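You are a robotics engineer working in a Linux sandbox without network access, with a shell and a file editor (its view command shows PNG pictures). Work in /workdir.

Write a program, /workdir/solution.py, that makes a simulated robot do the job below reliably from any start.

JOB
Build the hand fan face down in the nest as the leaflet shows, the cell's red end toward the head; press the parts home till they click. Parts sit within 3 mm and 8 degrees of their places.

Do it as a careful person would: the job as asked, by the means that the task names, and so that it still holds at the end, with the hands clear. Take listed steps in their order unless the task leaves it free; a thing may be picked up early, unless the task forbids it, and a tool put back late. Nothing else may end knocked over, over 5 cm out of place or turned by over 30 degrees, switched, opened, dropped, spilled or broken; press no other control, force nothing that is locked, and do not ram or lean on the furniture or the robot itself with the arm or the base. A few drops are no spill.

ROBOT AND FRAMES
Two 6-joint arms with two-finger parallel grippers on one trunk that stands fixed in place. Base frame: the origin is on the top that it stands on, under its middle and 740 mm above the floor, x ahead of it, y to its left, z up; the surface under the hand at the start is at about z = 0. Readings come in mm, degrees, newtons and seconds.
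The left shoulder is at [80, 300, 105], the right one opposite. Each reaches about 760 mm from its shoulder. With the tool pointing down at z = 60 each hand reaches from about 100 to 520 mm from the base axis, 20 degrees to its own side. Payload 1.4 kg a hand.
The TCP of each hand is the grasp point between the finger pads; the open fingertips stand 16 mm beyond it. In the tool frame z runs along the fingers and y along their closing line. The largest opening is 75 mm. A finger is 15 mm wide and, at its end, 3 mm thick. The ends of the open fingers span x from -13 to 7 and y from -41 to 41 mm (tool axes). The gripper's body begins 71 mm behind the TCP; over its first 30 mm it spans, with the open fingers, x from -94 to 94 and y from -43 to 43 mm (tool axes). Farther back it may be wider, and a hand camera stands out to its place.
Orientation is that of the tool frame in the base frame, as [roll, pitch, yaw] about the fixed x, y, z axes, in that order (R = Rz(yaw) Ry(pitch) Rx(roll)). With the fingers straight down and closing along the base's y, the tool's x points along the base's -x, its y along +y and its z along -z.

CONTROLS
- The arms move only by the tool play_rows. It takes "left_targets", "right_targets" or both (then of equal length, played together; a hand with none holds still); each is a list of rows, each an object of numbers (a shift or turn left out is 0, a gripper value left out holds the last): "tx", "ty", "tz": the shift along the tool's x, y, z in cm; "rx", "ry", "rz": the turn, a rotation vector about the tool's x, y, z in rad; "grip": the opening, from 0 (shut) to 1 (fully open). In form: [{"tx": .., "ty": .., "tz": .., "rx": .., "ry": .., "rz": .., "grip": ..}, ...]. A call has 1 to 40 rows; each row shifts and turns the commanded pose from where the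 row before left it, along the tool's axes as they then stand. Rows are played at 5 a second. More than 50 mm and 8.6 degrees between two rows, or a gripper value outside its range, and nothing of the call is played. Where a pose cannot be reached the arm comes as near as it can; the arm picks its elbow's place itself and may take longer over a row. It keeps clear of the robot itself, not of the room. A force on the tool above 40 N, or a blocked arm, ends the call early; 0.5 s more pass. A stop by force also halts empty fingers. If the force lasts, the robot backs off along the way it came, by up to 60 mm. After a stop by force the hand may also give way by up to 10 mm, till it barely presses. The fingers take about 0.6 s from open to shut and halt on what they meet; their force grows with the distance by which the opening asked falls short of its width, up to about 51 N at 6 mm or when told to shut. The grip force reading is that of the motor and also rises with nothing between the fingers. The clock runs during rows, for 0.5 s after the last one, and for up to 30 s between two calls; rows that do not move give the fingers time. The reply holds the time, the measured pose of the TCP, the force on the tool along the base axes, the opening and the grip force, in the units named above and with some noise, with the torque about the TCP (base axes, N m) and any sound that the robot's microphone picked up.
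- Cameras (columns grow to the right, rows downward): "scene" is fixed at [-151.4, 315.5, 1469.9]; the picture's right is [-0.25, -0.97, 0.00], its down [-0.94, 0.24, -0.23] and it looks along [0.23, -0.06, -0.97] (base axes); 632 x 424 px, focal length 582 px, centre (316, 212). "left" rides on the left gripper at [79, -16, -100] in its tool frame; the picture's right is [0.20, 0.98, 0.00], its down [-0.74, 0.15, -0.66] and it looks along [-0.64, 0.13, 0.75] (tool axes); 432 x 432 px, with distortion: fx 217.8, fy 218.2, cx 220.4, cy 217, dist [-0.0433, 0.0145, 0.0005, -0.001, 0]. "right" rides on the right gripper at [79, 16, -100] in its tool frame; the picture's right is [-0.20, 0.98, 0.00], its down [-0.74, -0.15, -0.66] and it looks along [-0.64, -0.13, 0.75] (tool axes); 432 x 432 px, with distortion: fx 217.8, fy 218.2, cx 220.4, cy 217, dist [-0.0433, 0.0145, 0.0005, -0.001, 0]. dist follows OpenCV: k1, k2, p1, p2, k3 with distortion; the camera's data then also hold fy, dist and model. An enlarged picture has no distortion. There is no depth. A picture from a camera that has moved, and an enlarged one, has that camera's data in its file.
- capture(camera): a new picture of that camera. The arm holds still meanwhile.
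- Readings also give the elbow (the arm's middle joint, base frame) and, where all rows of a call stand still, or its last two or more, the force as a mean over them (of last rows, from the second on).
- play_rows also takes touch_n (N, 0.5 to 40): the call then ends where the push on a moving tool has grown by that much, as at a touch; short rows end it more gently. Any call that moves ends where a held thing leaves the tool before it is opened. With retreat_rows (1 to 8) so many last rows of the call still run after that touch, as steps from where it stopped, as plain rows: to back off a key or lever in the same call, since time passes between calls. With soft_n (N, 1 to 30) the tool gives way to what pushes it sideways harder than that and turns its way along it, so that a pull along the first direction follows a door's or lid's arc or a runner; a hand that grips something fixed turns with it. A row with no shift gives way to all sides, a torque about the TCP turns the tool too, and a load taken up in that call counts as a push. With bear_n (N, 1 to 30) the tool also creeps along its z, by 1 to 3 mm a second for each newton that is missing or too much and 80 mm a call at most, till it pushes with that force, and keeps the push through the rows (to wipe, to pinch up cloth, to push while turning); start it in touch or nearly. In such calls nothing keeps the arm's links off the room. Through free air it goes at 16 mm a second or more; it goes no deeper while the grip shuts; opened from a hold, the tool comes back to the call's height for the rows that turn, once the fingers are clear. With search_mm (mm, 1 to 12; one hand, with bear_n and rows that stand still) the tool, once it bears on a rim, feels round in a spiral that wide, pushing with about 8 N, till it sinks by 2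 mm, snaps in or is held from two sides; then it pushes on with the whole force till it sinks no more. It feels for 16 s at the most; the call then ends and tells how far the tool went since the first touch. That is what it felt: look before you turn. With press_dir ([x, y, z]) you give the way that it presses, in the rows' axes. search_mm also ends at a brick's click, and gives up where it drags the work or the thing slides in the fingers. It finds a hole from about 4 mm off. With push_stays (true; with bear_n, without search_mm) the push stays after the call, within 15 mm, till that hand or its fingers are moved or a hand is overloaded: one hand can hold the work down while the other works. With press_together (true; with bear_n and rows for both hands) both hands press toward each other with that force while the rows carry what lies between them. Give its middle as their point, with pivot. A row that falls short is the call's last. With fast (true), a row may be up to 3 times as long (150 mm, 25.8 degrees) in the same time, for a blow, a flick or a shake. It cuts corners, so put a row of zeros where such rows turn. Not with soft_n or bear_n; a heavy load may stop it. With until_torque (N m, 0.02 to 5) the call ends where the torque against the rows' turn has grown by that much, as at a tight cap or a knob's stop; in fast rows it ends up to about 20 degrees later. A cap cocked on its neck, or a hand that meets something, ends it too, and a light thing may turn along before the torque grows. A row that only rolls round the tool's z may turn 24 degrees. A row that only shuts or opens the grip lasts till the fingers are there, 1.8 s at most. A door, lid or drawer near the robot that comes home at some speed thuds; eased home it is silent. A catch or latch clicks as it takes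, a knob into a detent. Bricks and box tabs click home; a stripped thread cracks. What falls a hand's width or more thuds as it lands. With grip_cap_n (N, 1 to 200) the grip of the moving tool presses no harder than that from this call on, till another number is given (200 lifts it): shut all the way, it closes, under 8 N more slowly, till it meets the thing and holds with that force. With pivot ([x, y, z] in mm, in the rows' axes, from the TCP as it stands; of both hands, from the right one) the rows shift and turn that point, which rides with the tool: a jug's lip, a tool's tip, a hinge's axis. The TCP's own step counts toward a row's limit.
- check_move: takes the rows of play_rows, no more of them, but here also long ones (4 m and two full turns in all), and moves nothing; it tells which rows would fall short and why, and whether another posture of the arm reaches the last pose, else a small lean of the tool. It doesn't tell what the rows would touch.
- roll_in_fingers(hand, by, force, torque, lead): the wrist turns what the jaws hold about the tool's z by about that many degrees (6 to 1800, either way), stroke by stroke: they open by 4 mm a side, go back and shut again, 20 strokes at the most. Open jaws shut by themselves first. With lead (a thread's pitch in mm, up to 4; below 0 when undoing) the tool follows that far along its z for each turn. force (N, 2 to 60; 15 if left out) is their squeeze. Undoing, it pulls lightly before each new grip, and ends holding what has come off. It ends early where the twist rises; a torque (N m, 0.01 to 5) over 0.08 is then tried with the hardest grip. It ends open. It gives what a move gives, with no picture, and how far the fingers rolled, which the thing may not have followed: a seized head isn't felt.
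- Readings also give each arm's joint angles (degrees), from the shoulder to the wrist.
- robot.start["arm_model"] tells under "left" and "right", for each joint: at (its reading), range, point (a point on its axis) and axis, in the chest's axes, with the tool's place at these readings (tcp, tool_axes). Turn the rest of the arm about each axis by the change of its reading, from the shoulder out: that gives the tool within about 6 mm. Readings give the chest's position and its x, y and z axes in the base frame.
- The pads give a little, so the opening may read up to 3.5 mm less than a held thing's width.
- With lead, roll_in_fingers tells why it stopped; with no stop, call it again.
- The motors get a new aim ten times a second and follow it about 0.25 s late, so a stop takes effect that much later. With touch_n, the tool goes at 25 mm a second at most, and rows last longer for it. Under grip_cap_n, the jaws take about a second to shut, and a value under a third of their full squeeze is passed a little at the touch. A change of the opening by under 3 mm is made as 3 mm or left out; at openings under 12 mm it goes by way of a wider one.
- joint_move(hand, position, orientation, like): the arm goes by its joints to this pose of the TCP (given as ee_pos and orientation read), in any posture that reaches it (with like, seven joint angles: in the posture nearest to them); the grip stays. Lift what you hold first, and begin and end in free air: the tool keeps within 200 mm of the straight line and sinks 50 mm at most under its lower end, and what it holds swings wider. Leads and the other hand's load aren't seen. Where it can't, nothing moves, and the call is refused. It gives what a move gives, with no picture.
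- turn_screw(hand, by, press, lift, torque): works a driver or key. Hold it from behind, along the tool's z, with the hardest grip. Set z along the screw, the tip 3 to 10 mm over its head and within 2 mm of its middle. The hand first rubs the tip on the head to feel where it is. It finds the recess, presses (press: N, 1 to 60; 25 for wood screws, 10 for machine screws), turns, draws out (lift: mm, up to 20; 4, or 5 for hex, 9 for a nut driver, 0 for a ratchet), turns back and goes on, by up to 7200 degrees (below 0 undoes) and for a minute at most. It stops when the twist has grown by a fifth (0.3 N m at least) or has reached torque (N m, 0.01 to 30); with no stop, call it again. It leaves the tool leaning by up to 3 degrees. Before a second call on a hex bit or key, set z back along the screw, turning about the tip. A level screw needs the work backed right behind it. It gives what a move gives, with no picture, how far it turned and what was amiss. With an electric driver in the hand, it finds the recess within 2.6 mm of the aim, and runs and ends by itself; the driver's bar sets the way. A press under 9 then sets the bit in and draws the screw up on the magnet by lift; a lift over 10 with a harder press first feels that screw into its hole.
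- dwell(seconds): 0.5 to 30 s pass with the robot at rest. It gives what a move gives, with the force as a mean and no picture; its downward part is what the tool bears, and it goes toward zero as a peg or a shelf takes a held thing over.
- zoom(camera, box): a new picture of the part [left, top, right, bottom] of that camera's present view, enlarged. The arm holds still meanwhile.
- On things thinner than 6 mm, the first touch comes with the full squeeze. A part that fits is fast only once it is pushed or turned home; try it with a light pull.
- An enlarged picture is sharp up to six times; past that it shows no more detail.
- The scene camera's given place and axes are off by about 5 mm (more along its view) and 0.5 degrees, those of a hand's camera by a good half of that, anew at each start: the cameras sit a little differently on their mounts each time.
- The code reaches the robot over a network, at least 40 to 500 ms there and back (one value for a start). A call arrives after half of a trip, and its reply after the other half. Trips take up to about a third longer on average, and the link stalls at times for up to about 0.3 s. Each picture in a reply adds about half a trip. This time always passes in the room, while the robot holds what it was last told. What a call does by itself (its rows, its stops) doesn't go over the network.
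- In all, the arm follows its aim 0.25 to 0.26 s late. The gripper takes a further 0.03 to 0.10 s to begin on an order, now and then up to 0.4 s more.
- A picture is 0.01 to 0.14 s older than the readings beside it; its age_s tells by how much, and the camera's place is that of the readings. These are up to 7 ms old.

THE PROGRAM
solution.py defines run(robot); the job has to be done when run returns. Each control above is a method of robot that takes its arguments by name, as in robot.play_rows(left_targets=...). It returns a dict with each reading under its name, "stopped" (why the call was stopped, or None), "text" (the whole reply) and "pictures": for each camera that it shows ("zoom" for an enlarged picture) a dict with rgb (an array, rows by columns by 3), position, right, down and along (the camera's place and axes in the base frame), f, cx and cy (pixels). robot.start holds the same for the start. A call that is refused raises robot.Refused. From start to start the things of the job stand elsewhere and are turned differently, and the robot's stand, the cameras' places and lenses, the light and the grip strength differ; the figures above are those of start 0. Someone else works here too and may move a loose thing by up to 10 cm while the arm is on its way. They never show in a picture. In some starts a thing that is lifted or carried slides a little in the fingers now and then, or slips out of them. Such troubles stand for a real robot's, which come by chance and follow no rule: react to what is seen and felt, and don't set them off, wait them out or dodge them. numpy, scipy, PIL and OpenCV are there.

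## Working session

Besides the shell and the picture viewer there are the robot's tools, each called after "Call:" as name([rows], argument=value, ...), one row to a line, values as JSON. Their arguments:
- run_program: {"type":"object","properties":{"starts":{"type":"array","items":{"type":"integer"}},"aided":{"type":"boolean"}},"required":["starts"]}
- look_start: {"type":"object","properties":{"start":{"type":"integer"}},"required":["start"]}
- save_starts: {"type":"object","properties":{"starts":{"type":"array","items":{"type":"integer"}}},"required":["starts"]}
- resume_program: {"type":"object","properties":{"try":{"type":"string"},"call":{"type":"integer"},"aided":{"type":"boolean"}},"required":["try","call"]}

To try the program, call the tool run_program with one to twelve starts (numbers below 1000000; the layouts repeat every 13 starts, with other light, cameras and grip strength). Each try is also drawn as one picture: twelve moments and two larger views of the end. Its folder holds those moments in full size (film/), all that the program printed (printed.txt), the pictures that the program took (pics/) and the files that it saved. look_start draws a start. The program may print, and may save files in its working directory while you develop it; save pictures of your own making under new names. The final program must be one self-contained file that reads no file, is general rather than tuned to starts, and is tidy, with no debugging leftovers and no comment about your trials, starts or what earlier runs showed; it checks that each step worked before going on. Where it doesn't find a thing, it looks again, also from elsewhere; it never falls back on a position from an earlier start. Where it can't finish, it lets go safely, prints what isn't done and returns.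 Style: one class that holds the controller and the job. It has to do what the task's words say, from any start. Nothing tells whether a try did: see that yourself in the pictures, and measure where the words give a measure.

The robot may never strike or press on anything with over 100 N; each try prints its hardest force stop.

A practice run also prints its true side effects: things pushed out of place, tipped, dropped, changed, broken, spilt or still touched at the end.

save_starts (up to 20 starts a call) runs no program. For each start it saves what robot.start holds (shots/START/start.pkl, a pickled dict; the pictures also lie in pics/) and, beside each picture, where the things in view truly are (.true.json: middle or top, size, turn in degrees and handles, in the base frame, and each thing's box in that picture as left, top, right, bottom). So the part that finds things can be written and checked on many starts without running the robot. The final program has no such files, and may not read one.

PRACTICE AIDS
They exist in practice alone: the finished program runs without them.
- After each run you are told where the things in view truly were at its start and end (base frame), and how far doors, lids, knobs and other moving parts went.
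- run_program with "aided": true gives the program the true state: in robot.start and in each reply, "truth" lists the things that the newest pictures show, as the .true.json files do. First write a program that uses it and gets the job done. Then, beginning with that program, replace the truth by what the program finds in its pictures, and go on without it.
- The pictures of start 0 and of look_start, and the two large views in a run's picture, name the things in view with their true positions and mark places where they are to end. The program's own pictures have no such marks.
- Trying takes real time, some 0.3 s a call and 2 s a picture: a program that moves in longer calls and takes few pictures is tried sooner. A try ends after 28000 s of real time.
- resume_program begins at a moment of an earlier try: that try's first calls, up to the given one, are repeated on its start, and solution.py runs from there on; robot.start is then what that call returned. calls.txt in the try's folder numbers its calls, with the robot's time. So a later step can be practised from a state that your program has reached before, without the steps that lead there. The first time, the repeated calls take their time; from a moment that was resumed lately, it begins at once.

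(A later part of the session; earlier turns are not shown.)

```bash
cd /workdir && cat src/h_move*
```

```text
    # ------------------------------------------------------------ taking and setting down

    def sight(self, arm, part, T):
        """The pose of a loose part in a close look, if it still lies about at T."""
        view = self.look(arm, apply(T, part.middle), part.radius + 14)
        self.keep(view, "sight " + part.name) #D
        poses = [pose(T[:3, 3] + [0, 0, h], rot("z", a) @ T[:3, :3]) for a in (-4, 0, 4) for h in (-2, 1, 4)]
        tilt = 0.5 if part.fell is None else 3
        screens = self.fixed() * (part.fell is None)
        seen = self.locate(view, part, poses, 12, (4, 4, 2, tilt, tilt, 4), screens)
        if seen.met < 0.38:
            print("  sight failed", seen.met) #D
            return None
        expected = pose([*seen.T[:2, 3], T[2, 3]], rot("z", heading(seen.T @ inv(T))) @ T[:3, :3])
        free = seen.T[2, 3] - T[2, 3] #D
        seen = fit([(view, part.shape)], seen.T, (4, 4, 1.2, tilt, tilt, 4), 0.4, screens, expected)
        print("  sight", offset(T, seen.T) * [1, 1, 1, 57, 57, 57], seen.met, "r", np.linalg.norm(seen.T[:2, 3] - arm.base), "free z", free) #D
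        return seen.T

    def regard(self, load, view, sigma):
        """Updates the pose of the held part from a picture, allowing for its having slid between the pads."""
        shape, hand = load.part.shape, self.hand(load.arm)
        expected, cell = hand @ load.pose, max(0.5, 1.3 * shape.gleam)
        mirroring = [(gripper(load.arm.width, 1 + 2 * shape.gleam), hand)] * (shape.gleam > 0)
        guesses = [expected] + search(view, shape, [expected], 2 * sigma[0] + 0.5, cell, mirroring, keep=2)
        seen = held = best_fit(view, shape, guesses, spread_of(sigma, hand), 0.6, mirroring, expected, bloom=0.1)
        slid = held #D
        if held.met < 0.65:
            slides = [hand @ pose([0, 0, TIP - 3 + z]) @ spin("y", a) @ pose([0, 0, 3 - TIP]) @ load.pose
                      for z in np.arange(-3, min(8, self.depth_of(load, np.eye(4))), 1.5) for a in range(-42, 43, 6)]
            slid = best_fit(view, shape, search(view, shape, slides, 0.6, cell, mirroring),
                            spread_of((0.6, 0.2, 1, 1, 4, 1.5), hand), 0.8, mirroring, bloom=0.1)
            seen = likelier(held, slid, 0.15)
        before = load.pose #D
        load.unseen = 0 if seen.met > 0.2 else load.unseen + 1
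        if seen.met > 0.33:
            load.pose = inv(hand) @ seen.T
        print("  in hand", offset(before, load.pose) * [1, 1, 1, 57, 57, 57], held.met, held.gain, slid.met, slid.gain, "SLID" if seen is not held else "") #D

    def look_at_load(self, load, more):
        return self.look(load.arm, apply(self.hand(load.arm) @ load.pose, load.part.middle), load.part.radius + more)

    def depth_of(self, way, T):
        """How far the fingertips reach below the top of the part at T."""
        return apply(T, way.part.shape.V)[:, 2].max() - apply(T @ way.grasp.pose, [0, 0, TIP])[2] + way.grasp.lean / 9

    def pick(self, way):
        """Goes to a loose part, takes a close look and takes it."""
        arm, part = way.arm, way.part
        self.failed.append(way.start @ way.grasp.pose)
        self.grip(arm, way.grasp.opening)
        self.travel(arm, raised(way.start @ way.grasp.pose, self.depth_of(way, way.start) + 18))
        seen = self.sight(arm, part, way.start)
        if seen is None:
            self.forget(part, way.start[:3, 3])
            raise RuntimeError("the %s is no longer where it was" % part.name)
        self.take(way, seen, 22)
        self.failed.pop()

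    def take(self, way, T, lift):
        """Lowers the open fingers round the part at T, grips it and lifts it."""
        arm, part, grasp = way.arm, way.part, way.grasp
        goal = T @ grasp.pose
        above = raised(goal, self.depth_of(way, T) + 3)
        self.slide(arm, above)
        self.settle(arm, above, within=(2, 0.7, 0.7, 1.5), tries=3)
        self.slide(arm, raised(goal, 1), 6)
        self.settle(arm, goal, within=(0.35, 0.6, 0.6, 2), tries=5)
        before = self.hand(arm)
        there = np.linalg.norm(offset(goal, before)[:3]) < 3
        if there:
            self.grip(arm, 0, grasp.squeeze)
        print("  grip", arm.width, grasp.width, "off", offset(goal, before)[:3], offset(goal, self.hand(arm))[:3]) #D
        if not (there and -5 < arm.width - grasp.width < 2):
            self.let_go(arm, grasp.opening, above[2, 3] - goal[2, 3] + 15)
            self.forget(part, T[:3, 3])
            raise RuntimeError("the fingers missed the " + part.name)
        way.pose, way.width, way.unseen = pose([0, 0, -0.4]) @ inv(before) @ T, arm.width, 0
        way.pose[1, 3] = inv(grasp.pose)[1, 3]
        arm.load, way.start, part.fell, part.let_in = way, T, None, None
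        self.places.pop(part.name, None)
        self.remap()
        self.slide(arm, raised(self.hand(arm), lift), 8)
        view = self.look_at_load(way, 8)
        self.keep(view, "held " + part.name) #D
        self.regard(way, view, (1.5, 0.3, 0.5, 1, 2, 2))

    def nudge(self, part):
        """Pushes or drags a part out of a tight spot with the shut fingertips."""
        arm, start, corner, shift = self.plan_nudge(part)
        print("plan nudge", arm.side, "nudge", 1, start[:3].round(2).tolist(), shift) #D
        T = self.places[part.name]
        self.failed.append(start)
        self.grip(arm, 0)
        clear = apply(T, part.shape.V)[:, 2].max() - apply(start, corner)[2] + 17
        self.travel(arm, raised(start, clear))
        self.forget(part, apply(T, part.middle) + 0.8 * shift)
        self.slide(arm, raised(start, 4), 6)
        self.settle(arm, raised(start, 3), corner, within=(0.7, 1.5, 1.5, 4), tries=3)
        self.slide(arm, start, 3)
        self.slide(arm, pose(shift) @ start, 4)
        self.slide(arm, raised(pose(0.9 * shift) @ start, clear), 8)
        self.remap()

    def let_go(self, arm, width, rise):
        arm.load = None
        self.grip(arm, width)
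        self.slide(arm, raised(self.hand(arm), rise), 8)

    def lay_aside(self, load):
        """Chooses a spot on the mat for a part that was meant for its seat."""
        puts, rest = self.puts(load.part), load.part.rests[0]
        self.remap()
        if not self.choose_spot(load.part, load, rest, rest, puts):
            raise RuntimeError("there is no room to set the %s down" % load.part.name)
        self.failed.append(self.nest @ load.seat @ load.grasp.pose)
        load.seat = None

    def set_down(self, load):
        arm, part = load.arm, load.part
        self.travel(arm, raised(load.low @ inv(load.pose), 18))
        self.regard(load, self.look_at_load(load, 8), (0.15, 0.1, 0.15, 0.3, 0.5, 0.5))
        goal = load.low @ inv(load.pose)
        self.slide(arm, raised(goal, 1.5), 5)
        sag = arm.sag
        self.follow(arm, [self.dipped(arm, self.joints(arm), self.hand(arm)[2, 3] - goal[2, 3] + 0.8)])
        self.relax(arm, arm.sag - sag)
        self.places[part.name] = load.rest
        self.let_go(arm, load.grasp.opening + 4, 30)
        self.remap()

    # ------------------------------------------------------------ fitting parts in

    def seat_in(self, view, part, seat, screens):
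        """Poses of the nest and of a seat in it as this picture shows them, whatever is left of the arm's errors."""
        middle = pose(apply(inv(self.nest), ground(view, view.size / 2, 30)))
        shape = joined([(self.assembly, inv(middle))])
        expected = self.nest @ middle
        guesses = [expected] + search(view, shape, [raised(expected, h) for h in (-2, 0, 2)], 5, 0.7, screens, keep=2)
        seen = best_fit(view, shape, guesses, [1.5, 1.5, 1, 0.25, 0.25, 0.4], 1, screens, expected, 2500)
        print("  nest", offset(expected, seen.T) * [1, 1, 1, 57, 57, 57], seen.met) #D
        nest_pose = work = seen.T @ inv(middle)
        if part.host != "nest":
            parts = joined([(self.things[name].shape, inv(middle) @ T)
                            for name, T in self.built.items() if name != "nest"])
            before = seen.T #D
            seen = fit([(view, parts)], seen.T, [0.5, 0.5, 0.2, 0.1, 0.1, 0.7], 0.7, screens, count=2000)
            print("  work", offset(before, seen.T) * [1, 1, 1, 57, 57, 57], seen.met) #D
            work = seen.T @ inv(middle)
        return nest_pose, work @ seat

    def aim(self, load, aside):
        """Pose of the seat, shifted a little along the hand's axes, as one picture shows it with the held part."""
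        arm, part = load.arm, load.part
        view = self.look_at_load(load, 28)
        self.keep(view, "hover " + part.name) #D
        self.regard(load, view, (0.15, 0.1, 0.15, 0.3, 0.5, 0.5))
        nest, seat = self.seat_in(view, part, load.seat, [(part.shape, self.hand(arm) @ load.pose)])
        self.drawn(view, [(self.assembly, nest), (part.shape, self.hand(arm) @ load.pose)], "hover " + part.name) #D
        return pose([*self.hand(arm)[:2, :2] @ aside, 0]) @ seat

    def lower_in(self, load, seat, aside):
        """One try at lowering the held part into its seat; gives the height above the seat that it came to.

        It passes each entry by the shoulder alone, since every joint that starts to move adds a sideways error."""
        arm, part = load.arm, load.part

        def above(height):
            return pose(self.nest[:3, :3] @ [0, shift, height]) @ seat @ inv(load.pose)

        def before(entry):
            return tool_pose(arm.build, self.dipped(arm, joint_angles(arm.build, above(entry - 0.5)), -2.5))

        def gap():
            return (inv(seat) @ self.hand(arm) @ load.pose)[2, 3]
        where = lambda: (inv(pose(seat[:3, 3], self.nest[:3, :3])) @ self.hand(arm) @ load.pose)[:3, 3] #D

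        end = max(part.short, part.catch - 0.5)
        for entry, shift in part.entries.items():
            free = entry == max(part.entries)
            if free or gap() > entry + 6:
                self.slide(arm, before(entry), 5)
                seat = self.aim(load, aside)
            self.settle(arm, before(entry), load.pose[:3, 3], tries=8 if free else 5)
            if free:
                sag = arm.sag
            first = where() #D
            self.follow(arm, [self.dipped(arm, self.joints(arm), gap() - max(entry - 2.5, end))])
            print("  start", first, "dipped", where()) #D
        height = np.inf
        while end + 1.2 < gap() < height - 0.6:
            height = gap()
            self.settle(arm, above(max(end, height - 3)), load.pose[:3, 3], tries=2)
            print("  slid", where()) #D
        print("  lowered", where(), arm.force) #D
        self.second_opinion(load, seat, seat) #D
        height = gap()
        print("  strain", arm.sag - sag) #D
        self.relax(arm, arm.sag - sag)
        print("  relaxed", where(), arm.force) #D
        return height

    def insert(self, load):
        """Brings the held part into its seat, as deep as it goes lightly; tells whether it went in."""
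        arm, part = load.arm, load.part
        hover = max(part.entries) + 9
        self.travel(arm, raised(self.nest @ load.seat, hover) @ inv(load.pose))
        self.checkpoint("over " + part.name) #D
        for n, aside in enumerate([(0, 0), (0, 0), (1.1, 0), (-1.1, 0), (0, 0.8), (0, -0.8)]):
            seat = self.aim(load, aside)
            if load.unseen > 1:
                break
            height = self.lower_in(load, seat, aside)
            cocked = arm.width > load.width + 1.2
            print("  widths", load.width, arm.width, "COCKED" * cocked) #D
            if height < part.release + 0.2 * n and not cocked or self.clicks > self.clicks_due():
                self.let_go(arm, load.grasp.width + 6, self.depth_of(load, np.eye(4)) + 10)
                return True
            self.slide(arm, raised(self.hand(arm), hover - height), 5)
        return False

    def clicks_due(self):
        return sum(part.catch > 0 for part in self.parts if part.name in self.built)

    def inspect(self, arm, part, seat):
        """Poses, as the arm sees them now, of a seat and of the part that should be in it (None if not seen)."""
        view = self.look(arm, apply(self.nest @ seat, part.middle), part.radius + 25)
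        nest, seat = self.seat_in(view, part, seat, [(part.shape, self.nest @ seat)])
        screens, cell = [(self.assembly, nest)], max(0.5, 1.3 * part.shape.gleam)
        usual = seat @ part.waits
        flat = best_fit(view, part.shape, [raised(usual, height) for height in (0, 2, 4)], spread_of(part.play, seat),
                        1, screens, usual, bloom=0.1)
        roll, pitch = np.minimum(16, 1000 / np.ptp(part.shape.V, axis=0)[:2])
        tilts = [(0, 0)] + [tilt for share in (-1, -0.5, 0.5, 1) for tilt in ((share * pitch, 0), (0, share * roll))]
        poses = [raised(seat, height) @ spin("xy", tilt) for height in (3, 7) for tilt in tilts]
        askew = best_fit(view, part.shape, search(view, part.shape, poses, 8, cell, screens),
                         [3, 3, 3, 8, 8, 6], 1, screens, bloom=0.1)
        seen = likelier(flat, askew, 0.11)
        T = seen.T if seen.T[2, 3] > seat[2, 3] else at_height(view, part, seen.T, seat[2, 3])
        self.keep(view, "placed " + part.name, seat=seat, nest=nest) #D
        self.drawn(view, [(self.assembly, nest), (part.shape, seen.T)], "placed " + part.name) #D
        print("  placed", offset(np.eye(4), inv(seat) @ seen.T) * [1, 1, 1, 57, 57, 57], flat.met, flat.gain, askew.met, askew.gain, "ASKEW" if seen is askew else "") #D
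        return seat, T if seen.met > 0.27 else None

    def poise(self, arm, part, seat, presses):
        """Brings the fingertips over a part, ready to press it; gives their pose in the seat's frame."""
        self.remap(without=("nest",))
        _, T, hold = max(((*self.best_turn(arm, part, self.nest @ seat, hold, hold.width), hold) for hold in presses),
                         key=lambda o: o[0] - np.linalg.norm(offset(self.hand(arm), o[1] @ o[2].pose)[3:]) / 20)
        self.remap(also=[(part.shape, raised(self.nest @ seat, 4))])
        self.travel(arm, raised(T @ hold.pose, 28))
        self.grip(arm, hold.width)
        return inv(self.nest @ seat) @ T @ hold.pose

    def push(self, arm, goal, most):
        """Presses with the fingertips, harder and harder till it clicks or the force is at its most."""
        self.slide(arm, raised(goal, 5), 5)
        self.settle(arm, raised(goal, 5), within=(1, 0.5, 0.5, 2))
        self.slide(arm, goal, 3)
        for force in range(4, most + 1, 5):
            borne = self.bear(arm, goal, (0, 0, TIP), force)
            if not borne or self.clicks > self.clicks_due():
                break
        print("  push", force, offset(goal, self.hand(arm))[:3], arm.force) #D
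        self.relax(arm)
        self.slide(arm, raised(self.hand(arm), 18), 8)

    def steadying(self, helper):
        """Poses that set a shut hand on the rotor's hub, each with the corner that touches, the best first."""
        hub, options = apply(self.nest @ self.built["rotor"], [0, 0, 16.6]), []
        for T, corner in self.pointings(helper, hub, range(0, 61, 10), 10):
            ease = self.comfort(helper, raised(T, 8), 0)
            if ease:
                room = self.room_beside(helper, arm_points(helper.build, joint_angles(helper.build, T), T, 0))
                options.append((ease * min(room, 35) * -T[2, 2], T, corner))
        return [option[1:] for option in sorted(options, key=lambda o: -o[0])]

    def hold_down(self, helper):
        """Sets the fingertips on the head of the fan, if they can get there, and leaves them pressing lightly."""
        self.grip(helper, 0)
        for T, corner in self.steadying(helper)[:3]:
            if self.reach(helper, raised(T, 25)):
                self.slide(helper, raised(T, 5), 5)
                self.settle(helper, raised(T, 5), corner, within=(1, 1, 1, 3), tries=3)
                self.slide(helper, T, 3)
                self.bear(helper, T, corner, 6)
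                print("  steady", offset(T, self.hand(helper))[:3], helper.force, helper.q) #D
                return True
        return False

    def push_steadied(self, arm, goal, most):
        """Pushes while the other hand holds the head down, since the work would tip about the saddle."""
        helper = self.other(arm)
        arm.bulk = cKDTree(np.vstack([arm_points(arm.build, joint_angles(arm.build, T), T, arm.width)
                                      for T in (self.hand(arm), goal)]))
        try:
            held = self.hold_down(helper)
            self.push(arm, goal, most)
            if held:
                self.relax(helper)
                self.slide(helper, raised(self.hand(helper), 20), 8)
                helper.parked = self.follow(helper, helper.way_back)
        finally:
            arm.bulk = None

    def centre(self, way, seat):
        """Pinches from all sides, just above the guides, to nudge a part that has stayed on them into the seat."""
        arm, part = way.arm, way.part
        level = raised(seat, max(part.entries) + 0.8 - apply(way.grasp.pose, [0, 0, TIP])[2])
        poses = [level @ S @ way.grasp.pose for S in part.turns]
        for pair in (poses[::2], poses[1::2]):
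            T = max(pair, key=lambda T: room_in_joints(arm, joint_angles(arm.build, T)))
            self.grip(arm, way.grasp.width + 12)
            self.travel(arm, raised(T, 22))
            self.slide(arm, raised(T, 1), 6)
            self.settle(arm, T, within=(0.4, 0.4, 0.4, 2))
            self.grip(arm, way.grasp.width + 0.6, 8)
            self.let_go(arm, way.grasp.width + 6, 22)

    def drive_home(self, way):
        """Checks the part in its seat and presses it till it clicks; gives its pose in the nest, if it is home.

        A part that will not go home is taken out again."""
        arm, part = way.arm, way.part
        for n in range(4):
            press = self.poise(arm, part, way.seat, part.presses[n % len(part.presses)])
            seat, T = self.inspect(arm, part, way.seat)
            clicked = self.clicks > self.clicks_due()
            if T is None:
                break
            miss = offset(np.eye(4), inv(seat) @ T)
            aside, height = np.linalg.norm(miss[:2]), miss[2]
            tilt = np.degrees(np.linalg.norm(miss[3:5] - rotvec(part.waits)[:2]))
            turned_off = abs(np.degrees(miss[5])) > part.twist and part.period > 15
            down = aside < 1.8 and height < 1.8 and tilt < 5 and not turned_off
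            if clicked or down and not part.catch:
                return way.seat @ spin("z", np.degrees(miss[5]))
            if part.short and aside < 5 and n < 2:
                print("centre") #D
                self.centre(way, seat)
            elif aside > part.slop or tilt > (4 if n else 8) or turned_off or n == 3:
                self.grip(arm, way.grasp.width + 6)
                self.take(way, T, max(part.entries) + 10)
                return None
            else:
                push = self.push_steadied if part.overhangs else self.push
                push(arm, seat @ pose(miss[:3]) @ press, (29 if n else 24) if part.catch else 9)
            if self.clicks > self.clicks_due():
                return way.seat @ spin("z", np.degrees(miss[5]))
        self.forget(part, apply(seat, part.middle), seat)
        raise RuntimeError("the %s is not in its seat" % part.name)

    def advance(self, part):
        """Takes the part a stage further: to a better spot on the mat, or home."""
        way = next((arm.load for arm in self.arms if arm.load), part.let_in)
        if way is None:
            if part.name not in self.places:
                self.seek(part)
            way = self.plan(part)
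            if way is None:
                self.nudge(part)
                return
            print("plan", part.name, way.arm.side, "direct" if way.seat is not None else "relay", round(way.ease, 2), way.grasp.lean) #D
            if way.start is not None:
                self.pick(way)
        if way.arm.load and way.seat is not None and not self.insert(way):
            self.lay_aside(way)
        if way.seat is None:
            self.set_down(way)
            return
        part.let_in = way
        home = self.drive_home(way)
        if home is not None:
            self.built[part.name] = home
            self.assembly = joined([(self.assembly, np.eye(4)), (part.shape, home)])
            self.clicks, self.failed = self.clicks_due(), []
        self.remap()

    def build_in(self, part):
        trouble = "the %s does not go home" % part.name
        part.searches = 0
        for _ in range(8):
            try:
                self.advance(part)
            except (RuntimeError, self.robot.Refused) as error:
                trouble = error
                print("TROUBLE", error) #D
                self.checkpoint("trouble") #D
                self.remap()
            if part.name in self.built:
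                self.checkpoint("built " + part.name) #D
                return
        raise RuntimeError(trouble)

    # ------------------------------------------------------------ the whole job

    def withdraw(self, arm):
        """Sets down what the hand still holds and takes the hand out of the way."""
        if arm.load:
            if arm.load.seat is not None:
                self.lay_aside(arm.load)
            self.set_down(arm.load)
        if not arm.parked:
            self.park(arm)

    def run(self):
        try:
            self.get_ready()
            self.checkpoint("ready") #D
            self.survey()
            self.checkpoint("surveyed") #D
            for part in self.parts:
                self.build_in(part)
        except (RuntimeError, self.robot.Refused) as error:
            print("Stopped: %s." % error)
        for arm in self.arms:
            try:
                self.withdraw(arm)
            except (RuntimeError, self.robot.Refused) as error:
                print("The %s hand is not clear: %s." % (arm.side, error))
        left = [part.name for part in self.parts if part.name not in self.built]
        print("Not built in: %s." % ", ".join(left) if left else "The fan is built.")
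```

```bash
cd /workdir && cat src/e_job*
```

```text
# ---------------------------------------------------------------- the job


class FanBuilder:
    """Controller of both arms and the job that they do."""

    def __init__(self, robot):
        self.robot = robot
        self.arms = [self.new_arm(side) for side in ("left", "right")]
        self.parts = new_parts()
        self.things = {part.name: part for part in [new_part("pallet", pallet(), 180), *self.parts]}
        self.places = {}
        self.built = {"nest": np.eye(4)}
        self.mast, self.assembly, self.nest, self.nest_sights = mast(), nest(), None, []
        self.mat, self.paper = (np.zeros(mat_points().shape[:2], kind) for kind in (bool, int))
        self.clicks = 0
        self.failed, self.doubts = [], []
        self.random = np.random.default_rng(0)
        self.remap()

    def new_arm(self, side):
        start = self.robot.start
        base = np.add(start["arm_model"][side]["point"][0], start["chest position"])[:2]
        arm = SimpleNamespace(side=side, base=base, outward=np.sign(base[1]), lens=start["pictures"][side], load=None,
                              lead=np.zeros(6), sag=np.zeros(6), play=np.zeros(6), errors=np.zeros(6),
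                              calibrated=False, bulk=None)
        arm.given = arm.build = SimpleNamespace(stand=pose([*base, 0]), flange=np.eye(4))
        arm.rest = joint_angles(arm.given, self.post(arm, 75 * arm.outward, 200, 130))
        self.read(arm, start)
        arm.home = arm.q
        arm.mount = inv(tool_pose(arm.given, arm.q)) @ camera_pose(arm.lens)
        return arm

    # ------------------------------------------------------------ moving

    def read(self, arm, reply):
        T = pose(reply[arm.side + "_ee_pos"], rot("xyz", reply[arm.side + "_orientation"]))
        arm.q, arm.width = joint_angles(arm.given, T), reply[arm.side + "_grip_width"]
        arm.force = np.array(reply[arm.side + "_wrist_force"])

    def joints(self, arm):
        """True joint angles."""
        return arm.q + arm.play + arm.errors

    def hand(self, arm):
        """True pose of the tool."""
        return tool_pose(arm.build, self.joints(arm))

    def play(self, arm, rows, **options):
        reply = self.robot.play_rows(**{arm.side + "_targets": rows}, **options)
        self.read(arm, reply)
        self.heard(reply) #D
        self.listen(reply)
        if arm.load and (arm.width < arm.load.width / 2 or "left the tool" in reply["text"]):
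            part, T = arm.load.part, self.hand(arm) @ arm.load.pose
            arm.lead = np.zeros(6)
            self.forget(part, apply(T, part.middle), T)
            self.let_go(arm, arm.width + 8, 25)
            raise RuntimeError("the %s slipped out of the fingers" % part.name)
        return reply

    def listen(self, reply):
        """Counts the catches that take and those that let go again."""
        for line in reply["text"].splitlines():
            if line.startswith("heard"):
                self.clicks += line.count("snap") + line.count("click") - line.count("pop")

    def command(self, arm, aims, still=0):
        """Plays joint aims (as the motors read them) as rows. The present aim lies arm.lead ahead of the reading."""
        poses = [tool_pose(arm.given, arm.q + arm.lead)]
        for q in aims:
            poses += straight(poses[-1], tool_pose(arm.given, q), 45, 8.3)
        steps = [np.r_[D[:3, 3] / 10, rotvec(D)].tolist() for A, B in zip(poses, poses[1:]) for D in [inv(A) @ B]]
        rows = [dict(zip(("tx", "ty", "tz", "rx", "ry", "rz"), step)) for step in steps] + [{}] * still
        for first in range(0, len(rows), 40):
            reply = self.play(arm, rows[first:first + 40])
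            if reply["stopped"] or "out of reach" in reply["text"]:
                arm.lead = np.zeros(6)
                return False
        arm.lead = aims[-1] - arm.q
        return True

    def rebase(self, arm, lead):
        """Puts all that the aim is ahead by, beyond the given lead, down to sag: later aims then make up for it."""
        arm.sag, arm.lead = arm.sag + arm.lead - lead, lead

    def follow(self, arm, path):
        """Moves through true joint angles in free air, each joint led by as much as its friction holds it back."""
        aims, lead, before = [], np.zeros(6), self.joints(arm)
        for q in path:
            step, before = q - before, q
            lead = np.clip(lead + step * 8, -FRICTION, FRICTION)
            arm.play = np.where(np.abs(step) > 0.02, -BACKLASH * np.sign(step), arm.play)
            aims.append(q - arm.errors - arm.play + lead)
        done = self.command(arm, aims, still=1)
        self.rebase(arm, lead * done)
        return done

    def slide(self, arm, T, step=15):
        return self.follow(arm, [joint_angles(arm.build, P) for P in straight(self.hand(arm), T, step)])

    def settle(self, arm, T, point=(0, 0, TIP), within=(0.6, 0.3, 0.3, 0.5), tries=8):
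        """Brings a point of the tool to where it is at T, using only the joints that move it most finely.

        within: how far off it may stay (mm) for the shoulder and two wrist joints, and (degrees) for the roll."""
        fine = [1, 3, 4, 5]
        for _ in range(tries):
            q, hand = self.joints(arm), self.hand(arm)
            J = jacobian(arm.build, q, apply(hand, point))[:, fine]
            roll = np.degrees(rotvec(inv(hand) @ T)[2])
            roll *= abs(roll) > within[3]
            step = np.linalg.solve(J[:, :3], apply(T, point) - apply(hand, point) - roll * J[:, 3])
            step = np.append(step * (np.abs(step) * np.linalg.norm(J[:, :3], axis=0) > within[:3]), roll)
            print("      settle", apply(T, point) - apply(hand, point), step) #D
            if not step.any():
                return True
            aim = np.zeros(6)
            aim[fine] = 0.85 * step
            lead = FRICTION * np.sign(aim)
            self.command(arm, [arm.q + aim + lead], still=1)
            self.rebase(arm, lead)
        return False

    def dipped(self, arm, q, depth):
        """Joint angles at which the shoulder alone has brought the fingertips lower by the depth."""
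        slope = jacobian(arm.build, q, apply(tool_pose(arm.build, q), [0, 0, TIP]))[2, 1]
        return q - np.eye(6)[1] * depth / slope

    def bear(self, arm, T, point, force):
        """Pushes down at a point that rides with the tool: the soft joints are aimed beyond the pose T."""
        q, start = joint_angles(arm.build, T), arm.q + arm.lead
        give = -force * jacobian(arm.build, q, apply(T, point))[2] / STIFFNESS
        aim = q - arm.errors - arm.play + give + np.clip(give, -FRICTION, FRICTION)
        return self.command(arm, np.linspace(start, aim, 2 + int(np.abs(aim - start).max() / 1.2))[1:], still=2)

    def relax(self, arm, strain=0):
        """Takes the push off, leaving the tool where it is. The strain is what passed for sag since the touch."""
        self.rebase(arm, arm.lead + strain)
        self.command(arm, np.linspace(arm.q + arm.lead, arm.q, 4)[1:], still=1)

    def stand(self, arm, row, **options):
        """Plays a row that leaves the aim as it is, and reads where the tool has come to rest."""
        aim = arm.q + arm.lead
        self.play(arm, [row], **options)
        arm.lead = aim - arm.q

    def grip(self, arm, width, force=200):
        self.stand(arm, {"grip": float(np.clip(width / 75, 0, 1))}, grip_cap_n=force)

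    # ------------------------------------------------------------ keeping clear

    def remap(self, without=(), also=()):
        """Maps the heights of all that is known."""
        heights = np.float32(behind_mat(self.mat, self.paper, 415))
        paint_heights(heights, self.mast, np.eye(4))
        self.no_mat = cv2.dilate(np.uint8(heights > 0), round_kernel(6))
        foot = solid([box(-36, 36, -100, 100, 0, 0.3), box(-24, 24, -80, 80, 0, 20), disc(36, 0, 70)])
        for shape, T in [*[(foot, pose([*arm.base, 0])) for arm in self.arms], *self.standing(without), *also]:
            paint_heights(heights, shape, T)
        self.maps = widened(heights)

    def standing(self, without=()):
        """Shapes and poses of the assembly and the loose things."""
        loose = [(self.things[name].shape, T) for name, T in self.places.items() if name not in without]
        return loose + [(self.assembly, self.nest)] * (self.nest is not None and "nest" not in without)

    def finger_room(self, T, width, margin):
        return headroom(self.maps[margin], apply(T, both_fingers(width)))

    def other(self, arm):
        return next(other for other in self.arms if other is not arm)

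    def room_beside(self, arm, points):
        """How far points are from the other arm, which is parked unless its bulk is noted."""
        other = self.other(arm)
        if other.bulk is None:
            return room_from_arm(other, other.rest, points).min()
        return min(room_from_arm(other, other.q, points).min(), other.bulk.query(points)[0].min() - 12)

    def body_room(self, arm, q, T, width, margin):
        """Room above the mapped things and beside the other arm."""
        points = arm_points(arm.build, q, T, width)
        beside = self.room_beside(arm, np.vstack([points, apply(T, both_fingers(width, 4))]))
        return min(headroom(self.maps[margin], points), beside - margin / 2)

    def airy(self, arm, q, margin):
        """Whether the arm and what it holds are clear of everything by the margin."""
        T, gap = tool_pose(arm.build, q), min(margin, 10)
        if room_in_joints(arm, q) < 1 or room_from_self(arm, q, arm.width) < 3 + gap / 2:
            return False
        if min(self.body_room(arm, q, T, arm.width, margin), self.finger_room(T, arm.width, margin)) < gap:
            return False
        return arm.load is None or headroom(self.maps[margin], apply(T @ arm.load.pose, arm.load.part.shape.V)) > gap

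    def eased(self, arm, T):
        """Joint angles for a pose on the way; where the wrist cannot bend enough, the tool leans outward."""
        return np.minimum(joint_angles(arm.build, T), arm.errors + [np.inf, np.inf, np.inf, 84, np.inf, np.inf])

    def swing(self, arm, a, b):
        """Joint angles from a (left out) to b, the tool keeping to an even slope."""
        heights = [tool_pose(arm.build, q)[2, 3] for q in (a, b)]
        for n in range(int(np.abs(b - a).max() / 9) + 1, 200):
            poses = [tool_pose(arm.build, a + (b - a) * k / n) for k in range(n + 1)]
            for T, z in zip(poses, np.linspace(*heights, n + 1)):
                T[2, 3] = z
            steps = np.array([offset(A, B) for A, B in zip(poses, poses[1:])])
            if np.linalg.norm(steps[:, :3], axis=1).max() < 32 and np.linalg.norm(steps[:, 3:], axis=1).max() < 0.12:
                return [self.eased(arm, T) for T in poses[1:]]

    def clear_swing(self, arm, a, b, margin):
        return all(self.airy(arm, q, margin) for q in self.swing(arm, a, b)[::-1])

    def rise(self, arm, *poses):
        """Joint angles along straight lines through the poses, the first left out."""
        return [self.eased(arm, T) for A, B in zip(poses, poses[1:]) for T in straight(A, B, 20)]

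    def way_out(self, arm, T, height, margin):
        """Joint angles from a pose out into free air: up to the height at least, and if need be toward open space."""
        roll = np.clip(joint_angles(arm.build, T)[5], -100, 100)
        haven = self.post(arm, self.bearing(arm, T[:3, 3]), 240, 130) @ spin("z", roll)
        for share in (0, 0.1, 0.2, 0.4, 0.7, 1):
            for z in np.arange(max(height, T[2, 3] + 15 * (share > 0)), 220, 12):
                above = raised(T, z - T[2, 3])
                out = nudged(above, share * offset(above, haven))
                if self.airy(arm, self.eased(arm, out), margin):
                    return self.rise(arm, T, above, out)
        return None

    def detour(self, arm, a, b, margin):
        """Stops on a free way between two postures, found among chance postures ever further from the direct one."""
        trees = [[[a]], [[b]]]
        for n in range(500):
            stray = min(1, 0.15 + n / 200) * self.random.uniform(-1, 1, 6) * [220, 220, 100, 0.3, 0.5, 0.8]
            q = self.eased(arm, nudged(tool_pose(arm.build, a + (b - a) * self.random.random()), stray))
            if not self.airy(arm, q, margin):
                continue
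            links = []
            for tree in trees:
                nearest = sorted(tree[1:], key=lambda stops: np.abs(stops[-1] - q).sum())[:2]
                for stops in tree[:1] + nearest:
                    if self.clear_swing(arm, stops[-1], q, margin):
                        tree.append(stops + [q])
                        links.append(tree[-1])
                        break
            if len(links) == 2:
                return links[0] + links[1][-2::-1]
        return None

    def route(self, arm, goal, margin):
        """A free way to the goal: up, across and down, or else round about.

        A load is carried low. An empty hand stays above any loose part, wherever that may lie by now."""
        start, last = self.hand(arm), [joint_angles(arm.build, goal)]
        least = 80 * (np.linalg.norm(offset(start, goal)[:2]) > 40 and not arm.load)
        for height in np.arange(max(least, min(start[2, 3], goal[2, 3])), max(140, start[2, 3], goal[2, 3]) + 13, 12):
            A, B = (raised(T, max(0, height - T[2, 3])) for T in (start, goal))
            a, b = self.eased(arm, A), self.eased(arm, B)
            if self.airy(arm, a, margin) and self.clear_swing(arm, a, b, margin):
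                return self.rise(arm, start, A) + self.swing(arm, a, b) + self.rise(arm, B, goal)[:-1] + last
        up, down = (self.way_out(arm, T, least, margin) for T in (start, goal))
        stops = up and down and self.detour(arm, up[-1], down[-1], margin)
        return stops and up + [q for a, b in zip(stops, stops[1:]) for q in self.swing(arm, a, b)] + down[::-1] + last

    def post(self, arm, bearing, radius, height, lean=0):
        """The tool pointing down, or leaning outward, square to the arm."""
        return pose([*arm.base, height]) @ spin("z", bearing) @ pose([radius, 0, 0]) @ DOWN @ spin("y", -lean)

    def bearing(self, arm, point):
        return np.degrees(np.arctan2(*(point[:2] - arm.base)[::-1]))

    def reach(self, arm, goal):
        """Takes the tool to the goal if there is a free way, and tells whether there was."""
        other = self.other(arm)
        if not other.parked and other.bulk is None:
            self.park(other)
        path = self.route(arm, goal, 12) or self.route(arm, goal, 3) or self.route(arm, goal, 0)
        if path is None:
            print("NO WAY", arm.side, goal.round(4).tolist()) #D
            self.checkpoint("noway") #D
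            return False
        arm.parked, arm.way_back = False, ([self.joints(arm)] + path)[::-1]
        path = [q for q, before in zip(path, [self.joints(arm)] + path) if np.abs(q - before).max() > 1e-3]
        if path and not self.follow(arm, path):
            self.back_off(arm)
            raise RuntimeError("the %s arm was stopped on its way" % arm.side)
        return True

    def back_off(self, arm):
        """Moves a stopped hand a little toward open space, so that its next way is another one."""
        T = self.hand(arm)
        toward = offset(T, self.post(arm, self.bearing(arm, T[:3, 3]), 240, 130))[:2]
        self.slide(arm, pose([*15 * unit(toward), 6]) @ T, 6)

    def travel(self, arm, goal):
        if not self.reach(arm, goal):
            raise RuntimeError("no free way for the %s arm" % arm.side)

    def park(self, arm):
        self.travel(arm, tool_pose(arm.build, arm.rest))
        arm.parked = True

    # ------------------------------------------------------------ looking

    def zoom(self, camera, centre, half):
        reply = self.robot.zoom(camera=camera, box=[int(v) for v in (*centre - half, *centre + half)])
        self.heard(reply, True) #D
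        self.listen(reply)
        return reply["pictures"]["zoom"]

    def look(self, arm, point=None, radius=None):
        """An enlarged picture of a ball round the point, or the whole view."""
        lens = arm.lens
        size = lens["rgb"].shape[0]
        centre, half = np.full(2, size / 2), size / 2
        if point is not None:
            X = apply(inv(self.hand(arm) @ arm.mount), point)
            ray = X[:2] / max(X[2], 1)
            half = int(np.clip(lens["f"] * radius / max(X[2], 1) * np.sqrt(1 + ray @ ray), size / 12, size / 2))
            centre = np.clip(ray * lens["f"] + [lens["cx"], lens["cy"]], half, size - half).astype(int)
        self.stand(arm, {})
        view = as_view(self.zoom(arm.side, centre, half), self.hand(arm) @ arm.mount)
        view.screens = [(gripper(arm.width, 1.0), self.hand(arm))]
        return view

    def overhead(self, point=None, radius=None):
        """The scene camera's picture of the surroundings of a point, or its whole view."""
        lens = self.robot.start["pictures"]["scene"]
        size = np.array(lens["rgb"].shape[1::-1])
        centre = half = size / 2
        if point is not None:
            view = as_view(lens, camera_pose(lens))
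            half = size * np.clip(radius * pixels_per_mm(view, point) / size[1], 1 / 12, 1 / 2)
            centre = np.clip(project(view, point), half, size - half)
        picture = self.zoom("scene", centre, half)
        return as_view(picture, camera_pose(picture))

    def note_mat(self, view, reach):
        """Marks where the view shows bare mat, and votes on whether the rest is paper or cardboard."""
        points = mat_points()
        uv = project(view, points).clip(-9, 9999)
        shown = (np.linalg.norm(points - view.T[:3, 3], axis=-1) < reach) & inside(view, uv)
        shown &= sample(np.float32(cv2.dilate(screened(view), round_kernel(8))), uv) == 0
        bare = sample(np.float32(green(view, 0.11)), uv) > 0.9
        r, _, b = sample(view.smooth, uv).transpose(2, 0, 1)
        self.mat |= shown & bare
        self.paper += (shown & ~bare) * np.where(r - b > 0.17 * (r + b), -3, r > 110)

    # ------------------------------------------------------------ the nest, and what it tells of the arms

    def spot_nest(self, view, look, step):
        """Searches a wide view for the nest, round points a step apart, and checks the best guesses enlarged."""
        guesses = []
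        for point in grid(range(120, 400, step), range(-400, 401, step), [0]):
            if inside(view, project(view, point)):
                poses = [pose(point) @ spin("z", a) @ pose([0, 60, 0]) for a in range(0, 360, 6)]
                guesses += [fit([(view, self.assembly)], T, [9, 9, 9, 2, 2, 5], 5, count=400)
                            for T in search(view, self.assembly, poses, 0.58 * step, 3, keep=2)]
        for guess in sorted(guesses, key=lambda g: -g.gain)[:3]:
            near = look(apply(guess.T, [0, -60, 10]), 140)
            seen = fit([(near, self.assembly)], guess.T, [9, 9, 12, 2, 2, 5], 5)
            print("nest guess", seen.T[:3, 3], heading(seen.T), seen.met) #D
            if seen.met > 0.45:
                return pose(ground(near, project(near, seen.T[:3, 3])), rot("z", heading(seen.T)))
        return None

    def seek_nest(self):
        """Looks for the nest with the hands' cameras."""
        for bearing in (-30, 0, -60):
            for arm in self.arms:
                self.grip(arm, 0)
                self.travel(arm, self.post(arm, bearing * arm.outward, 250, 200, 15))
                T = self.spot_nest(self.look(arm), lambda point, radius: self.look(arm, point, radius), 65)
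                if T is not None:
                    return T
        raise RuntimeError("the nest is not to be seen")

    def measure_mount(self, arm):
        """Finds how the camera sits on the hand from the outlines of the fingers; tells whether they were clear."""
        sights = []
        for width in (10, 70):
            self.grip(arm, width)
            for y in {0} if width < 20 else {-width / 2, width / 2}:
                view = self.look(arm, apply(self.hand(arm), [0, y, 8]), 20)
                view.T, view.screens = arm.mount, []
                shape = solid(fingers(arm.width, sections=FINGER[:4]))
                shape.sharp[:] = False
                sights.append((view, shape))
        self.grip(arm, 0)
        fits = []
        for shift in sorted(grid(range(-8, 9, 4), range(-8, 9, 4), [0]), key=np.linalg.norm):
            fits += [fit(sights, pose(arm.mount[:3, :3] @ (shift + [0, 0, depth])), [6, 6, 6, 0.25, 0.25, 0.25], 2.5,
                         expected=np.eye(4)) for depth in (-8, 0, 8)]
            best = max(fits, key=lambda f: f.met)
            if best.met > 0.5:
                break
        print("mount", arm.side, offset(np.eye(4), best.T).round(3), best.met) #D
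        if best.met > 0.35:
            arm.mount = inv(best.T) @ arm.mount
        return best.met > 0.35

    def views_of(self, arm, points, lowest, tries):
        """Postures in free air from which the hand's camera has the points in view, not too low in the picture."""
        found = []
        bounds = (-35, 150, 95, -15, -25, -70), (35, 400, 190, 15, 20, 70)
        for aside, radius, height, *turns in self.random.uniform(*bounds, (tries, 6)):
            T = self.post(arm, self.bearing(arm, points.mean(0)) + aside, radius, height) @ spin("xyz", turns)
            X = apply(inv(T @ arm.mount), points)
            rays = X[:, :2] / np.maximum(X[:, 2:], 1)
            if np.abs(rays).max() < 0.9 and rays[:, 1].max() < lowest and X[:, 2].mean() < 420:
                q = joint_angles(arm.build, T)
                found += [q] * bool(room_in_joints(arm, q) > 4 and self.airy(arm, q, 21))
        return found

    def viewpoints(self, arm, count):
        """Postures, as unlike as may be, that show the nest."""
        found = np.array(self.views_of(arm, apply(self.nest, grid([-50, 50], [-165, 45], [10])), 0.45, 2500))
        if len(found) < count:
            raise RuntimeError("the %s hand cannot get a view of the nest" % arm.side)
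        marks = np.c_[found[:, 1:3], found[:, 1:4].sum(1), found[:, 4:]] / [30, 40, 20, 15, 50]
        chosen = [np.argmin(np.linalg.norm(marks - marks.mean(0), axis=1))]
        while len(chosen) < count:
            chosen.append(np.argmax(np.linalg.norm(marks[:, None] - marks[chosen], axis=2).min(1)))
        return found[chosen[:1] + sorted(chosen[1:], key=lambda k: found[k, 5])]

    def calibrate(self, arm):
        """Looks at the nest from several postures to learn the errors of the arm's readings."""
        for q in self.viewpoints(arm, 8):
            if not (self.airy(arm, q, 6) and self.reach(arm, tool_pose(arm.build, q))):
                continue
            arm.calibrated = arm.calibrated or self.measure_mount(arm)
            if not arm.calibrated:
                continue
            known = sum(sight[0] is arm for sight in self.nest_sights)
            view = self.look(arm, apply(self.nest, [0, -60, 10]), 115 if known else 150)
            self.keep(view, "calib") #D
            guesses = search(view, self.assembly, [self.nest @ spin("z", a) for a in (-6, -3, 0, 3, 6)],
                             20 if known else 55, 2)
            seen = best_fit(view, self.assembly, guesses, [20, 20, 20, 4, 4, 4], 5)
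            if seen.met > 0.4:
                spread = 1.5 * seen.spread + spread_of([0.5, 0.5, 0.4, 0.1, 0.1, 0.1])
                weight = np.linalg.cholesky(np.linalg.inv(spread)).T
                self.nest_sights.append((arm, arm.q + arm.play, inv(view.T) @ seen.T, weight))
                self.solve_errors()
        print(arm.side, "errors", arm.errors, "flange", arm.build.flange[:3, 3], "stand", arm.build.stand[:3, 3], "sights", len(self.nest_sights)) #D
        if sum(sight[0] is arm for sight in self.nest_sights) < 3:
            raise RuntimeError("the %s hand's camera does not recognise the nest" % arm.side)
        self.remap()

    def solve_errors(self):
        """Joint errors, builds and the nest's pose that agree best with all sights of the nest.

        These leave a common shift open; it is fixed by taking the first reading of each hand as about right."""
        arms = [arm for arm in self.arms if arm.calibrated]
        sigma = np.r_[0.7, 0.7, 1, 2, 2, 2, 0.7, 0.4, 1.2, np.radians([0.25] * 3), 8, 2, 4, 0.7, 0.7]

        def adopt(x):
            self.nest = pose([x[0], x[1], 0], rot("z", x[2]))
            for arm, values in zip(arms, x[3:].reshape(len(arms), -1) * sigma):
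                arm.errors = values[:6]
                arm.build = SimpleNamespace(stand=arm.given.stand @ pose(values[12:15], rot("xy", values[15:])),
                                            flange=pose(values[6:9], turn(values[9:12])))

        def misses(x):
            adopt(x)
            at_home = [offset(tool_pose(arm.given, arm.home), tool_pose(arm.build, arm.home + arm.errors))[:2] / [2, 4]
                       for arm in arms]
            return np.concatenate([x[3:], *at_home] + [
                weight @ offset(self.nest, tool_pose(arm.build, q + arm.errors) @ arm.mount @ seen)
                for arm, q, seen, weight in self.nest_sights])

        start = np.r_[self.nest[:2, 3], heading(self.nest), np.zeros(len(sigma) * len(arms))]
        adopt(least_squares(misses, start, loss="soft_l1", f_scale=2.5).x)

    def get_ready(self):
        """Draws the hands back from the leaflet, finds the nest and gets to know both arms."""
        for arm in self.arms:
            self.slide(arm, self.post(arm, 0, 185, 130), 30)
            arm.parked = True
        for arm in self.arms:
            self.park(arm)
        view = self.overhead()
        rough = self.spot_nest(view, self.overhead, 200)
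        self.note_mat(view, np.inf)
        self.nest = self.seek_nest() if rough is None else rough
        self.remap()
        self.arms.sort(key=lambda arm: np.linalg.norm(arm.base - self.nest[:2, 3]))
        for arm in self.arms:
            self.calibrate(arm)
        self.mat[:], self.paper[:] = False, 0
        if rough is not None:
            view.T = self.nest @ inv(rough) @ view.T
            self.note_mat(view, np.inf)
        self.remap()
```

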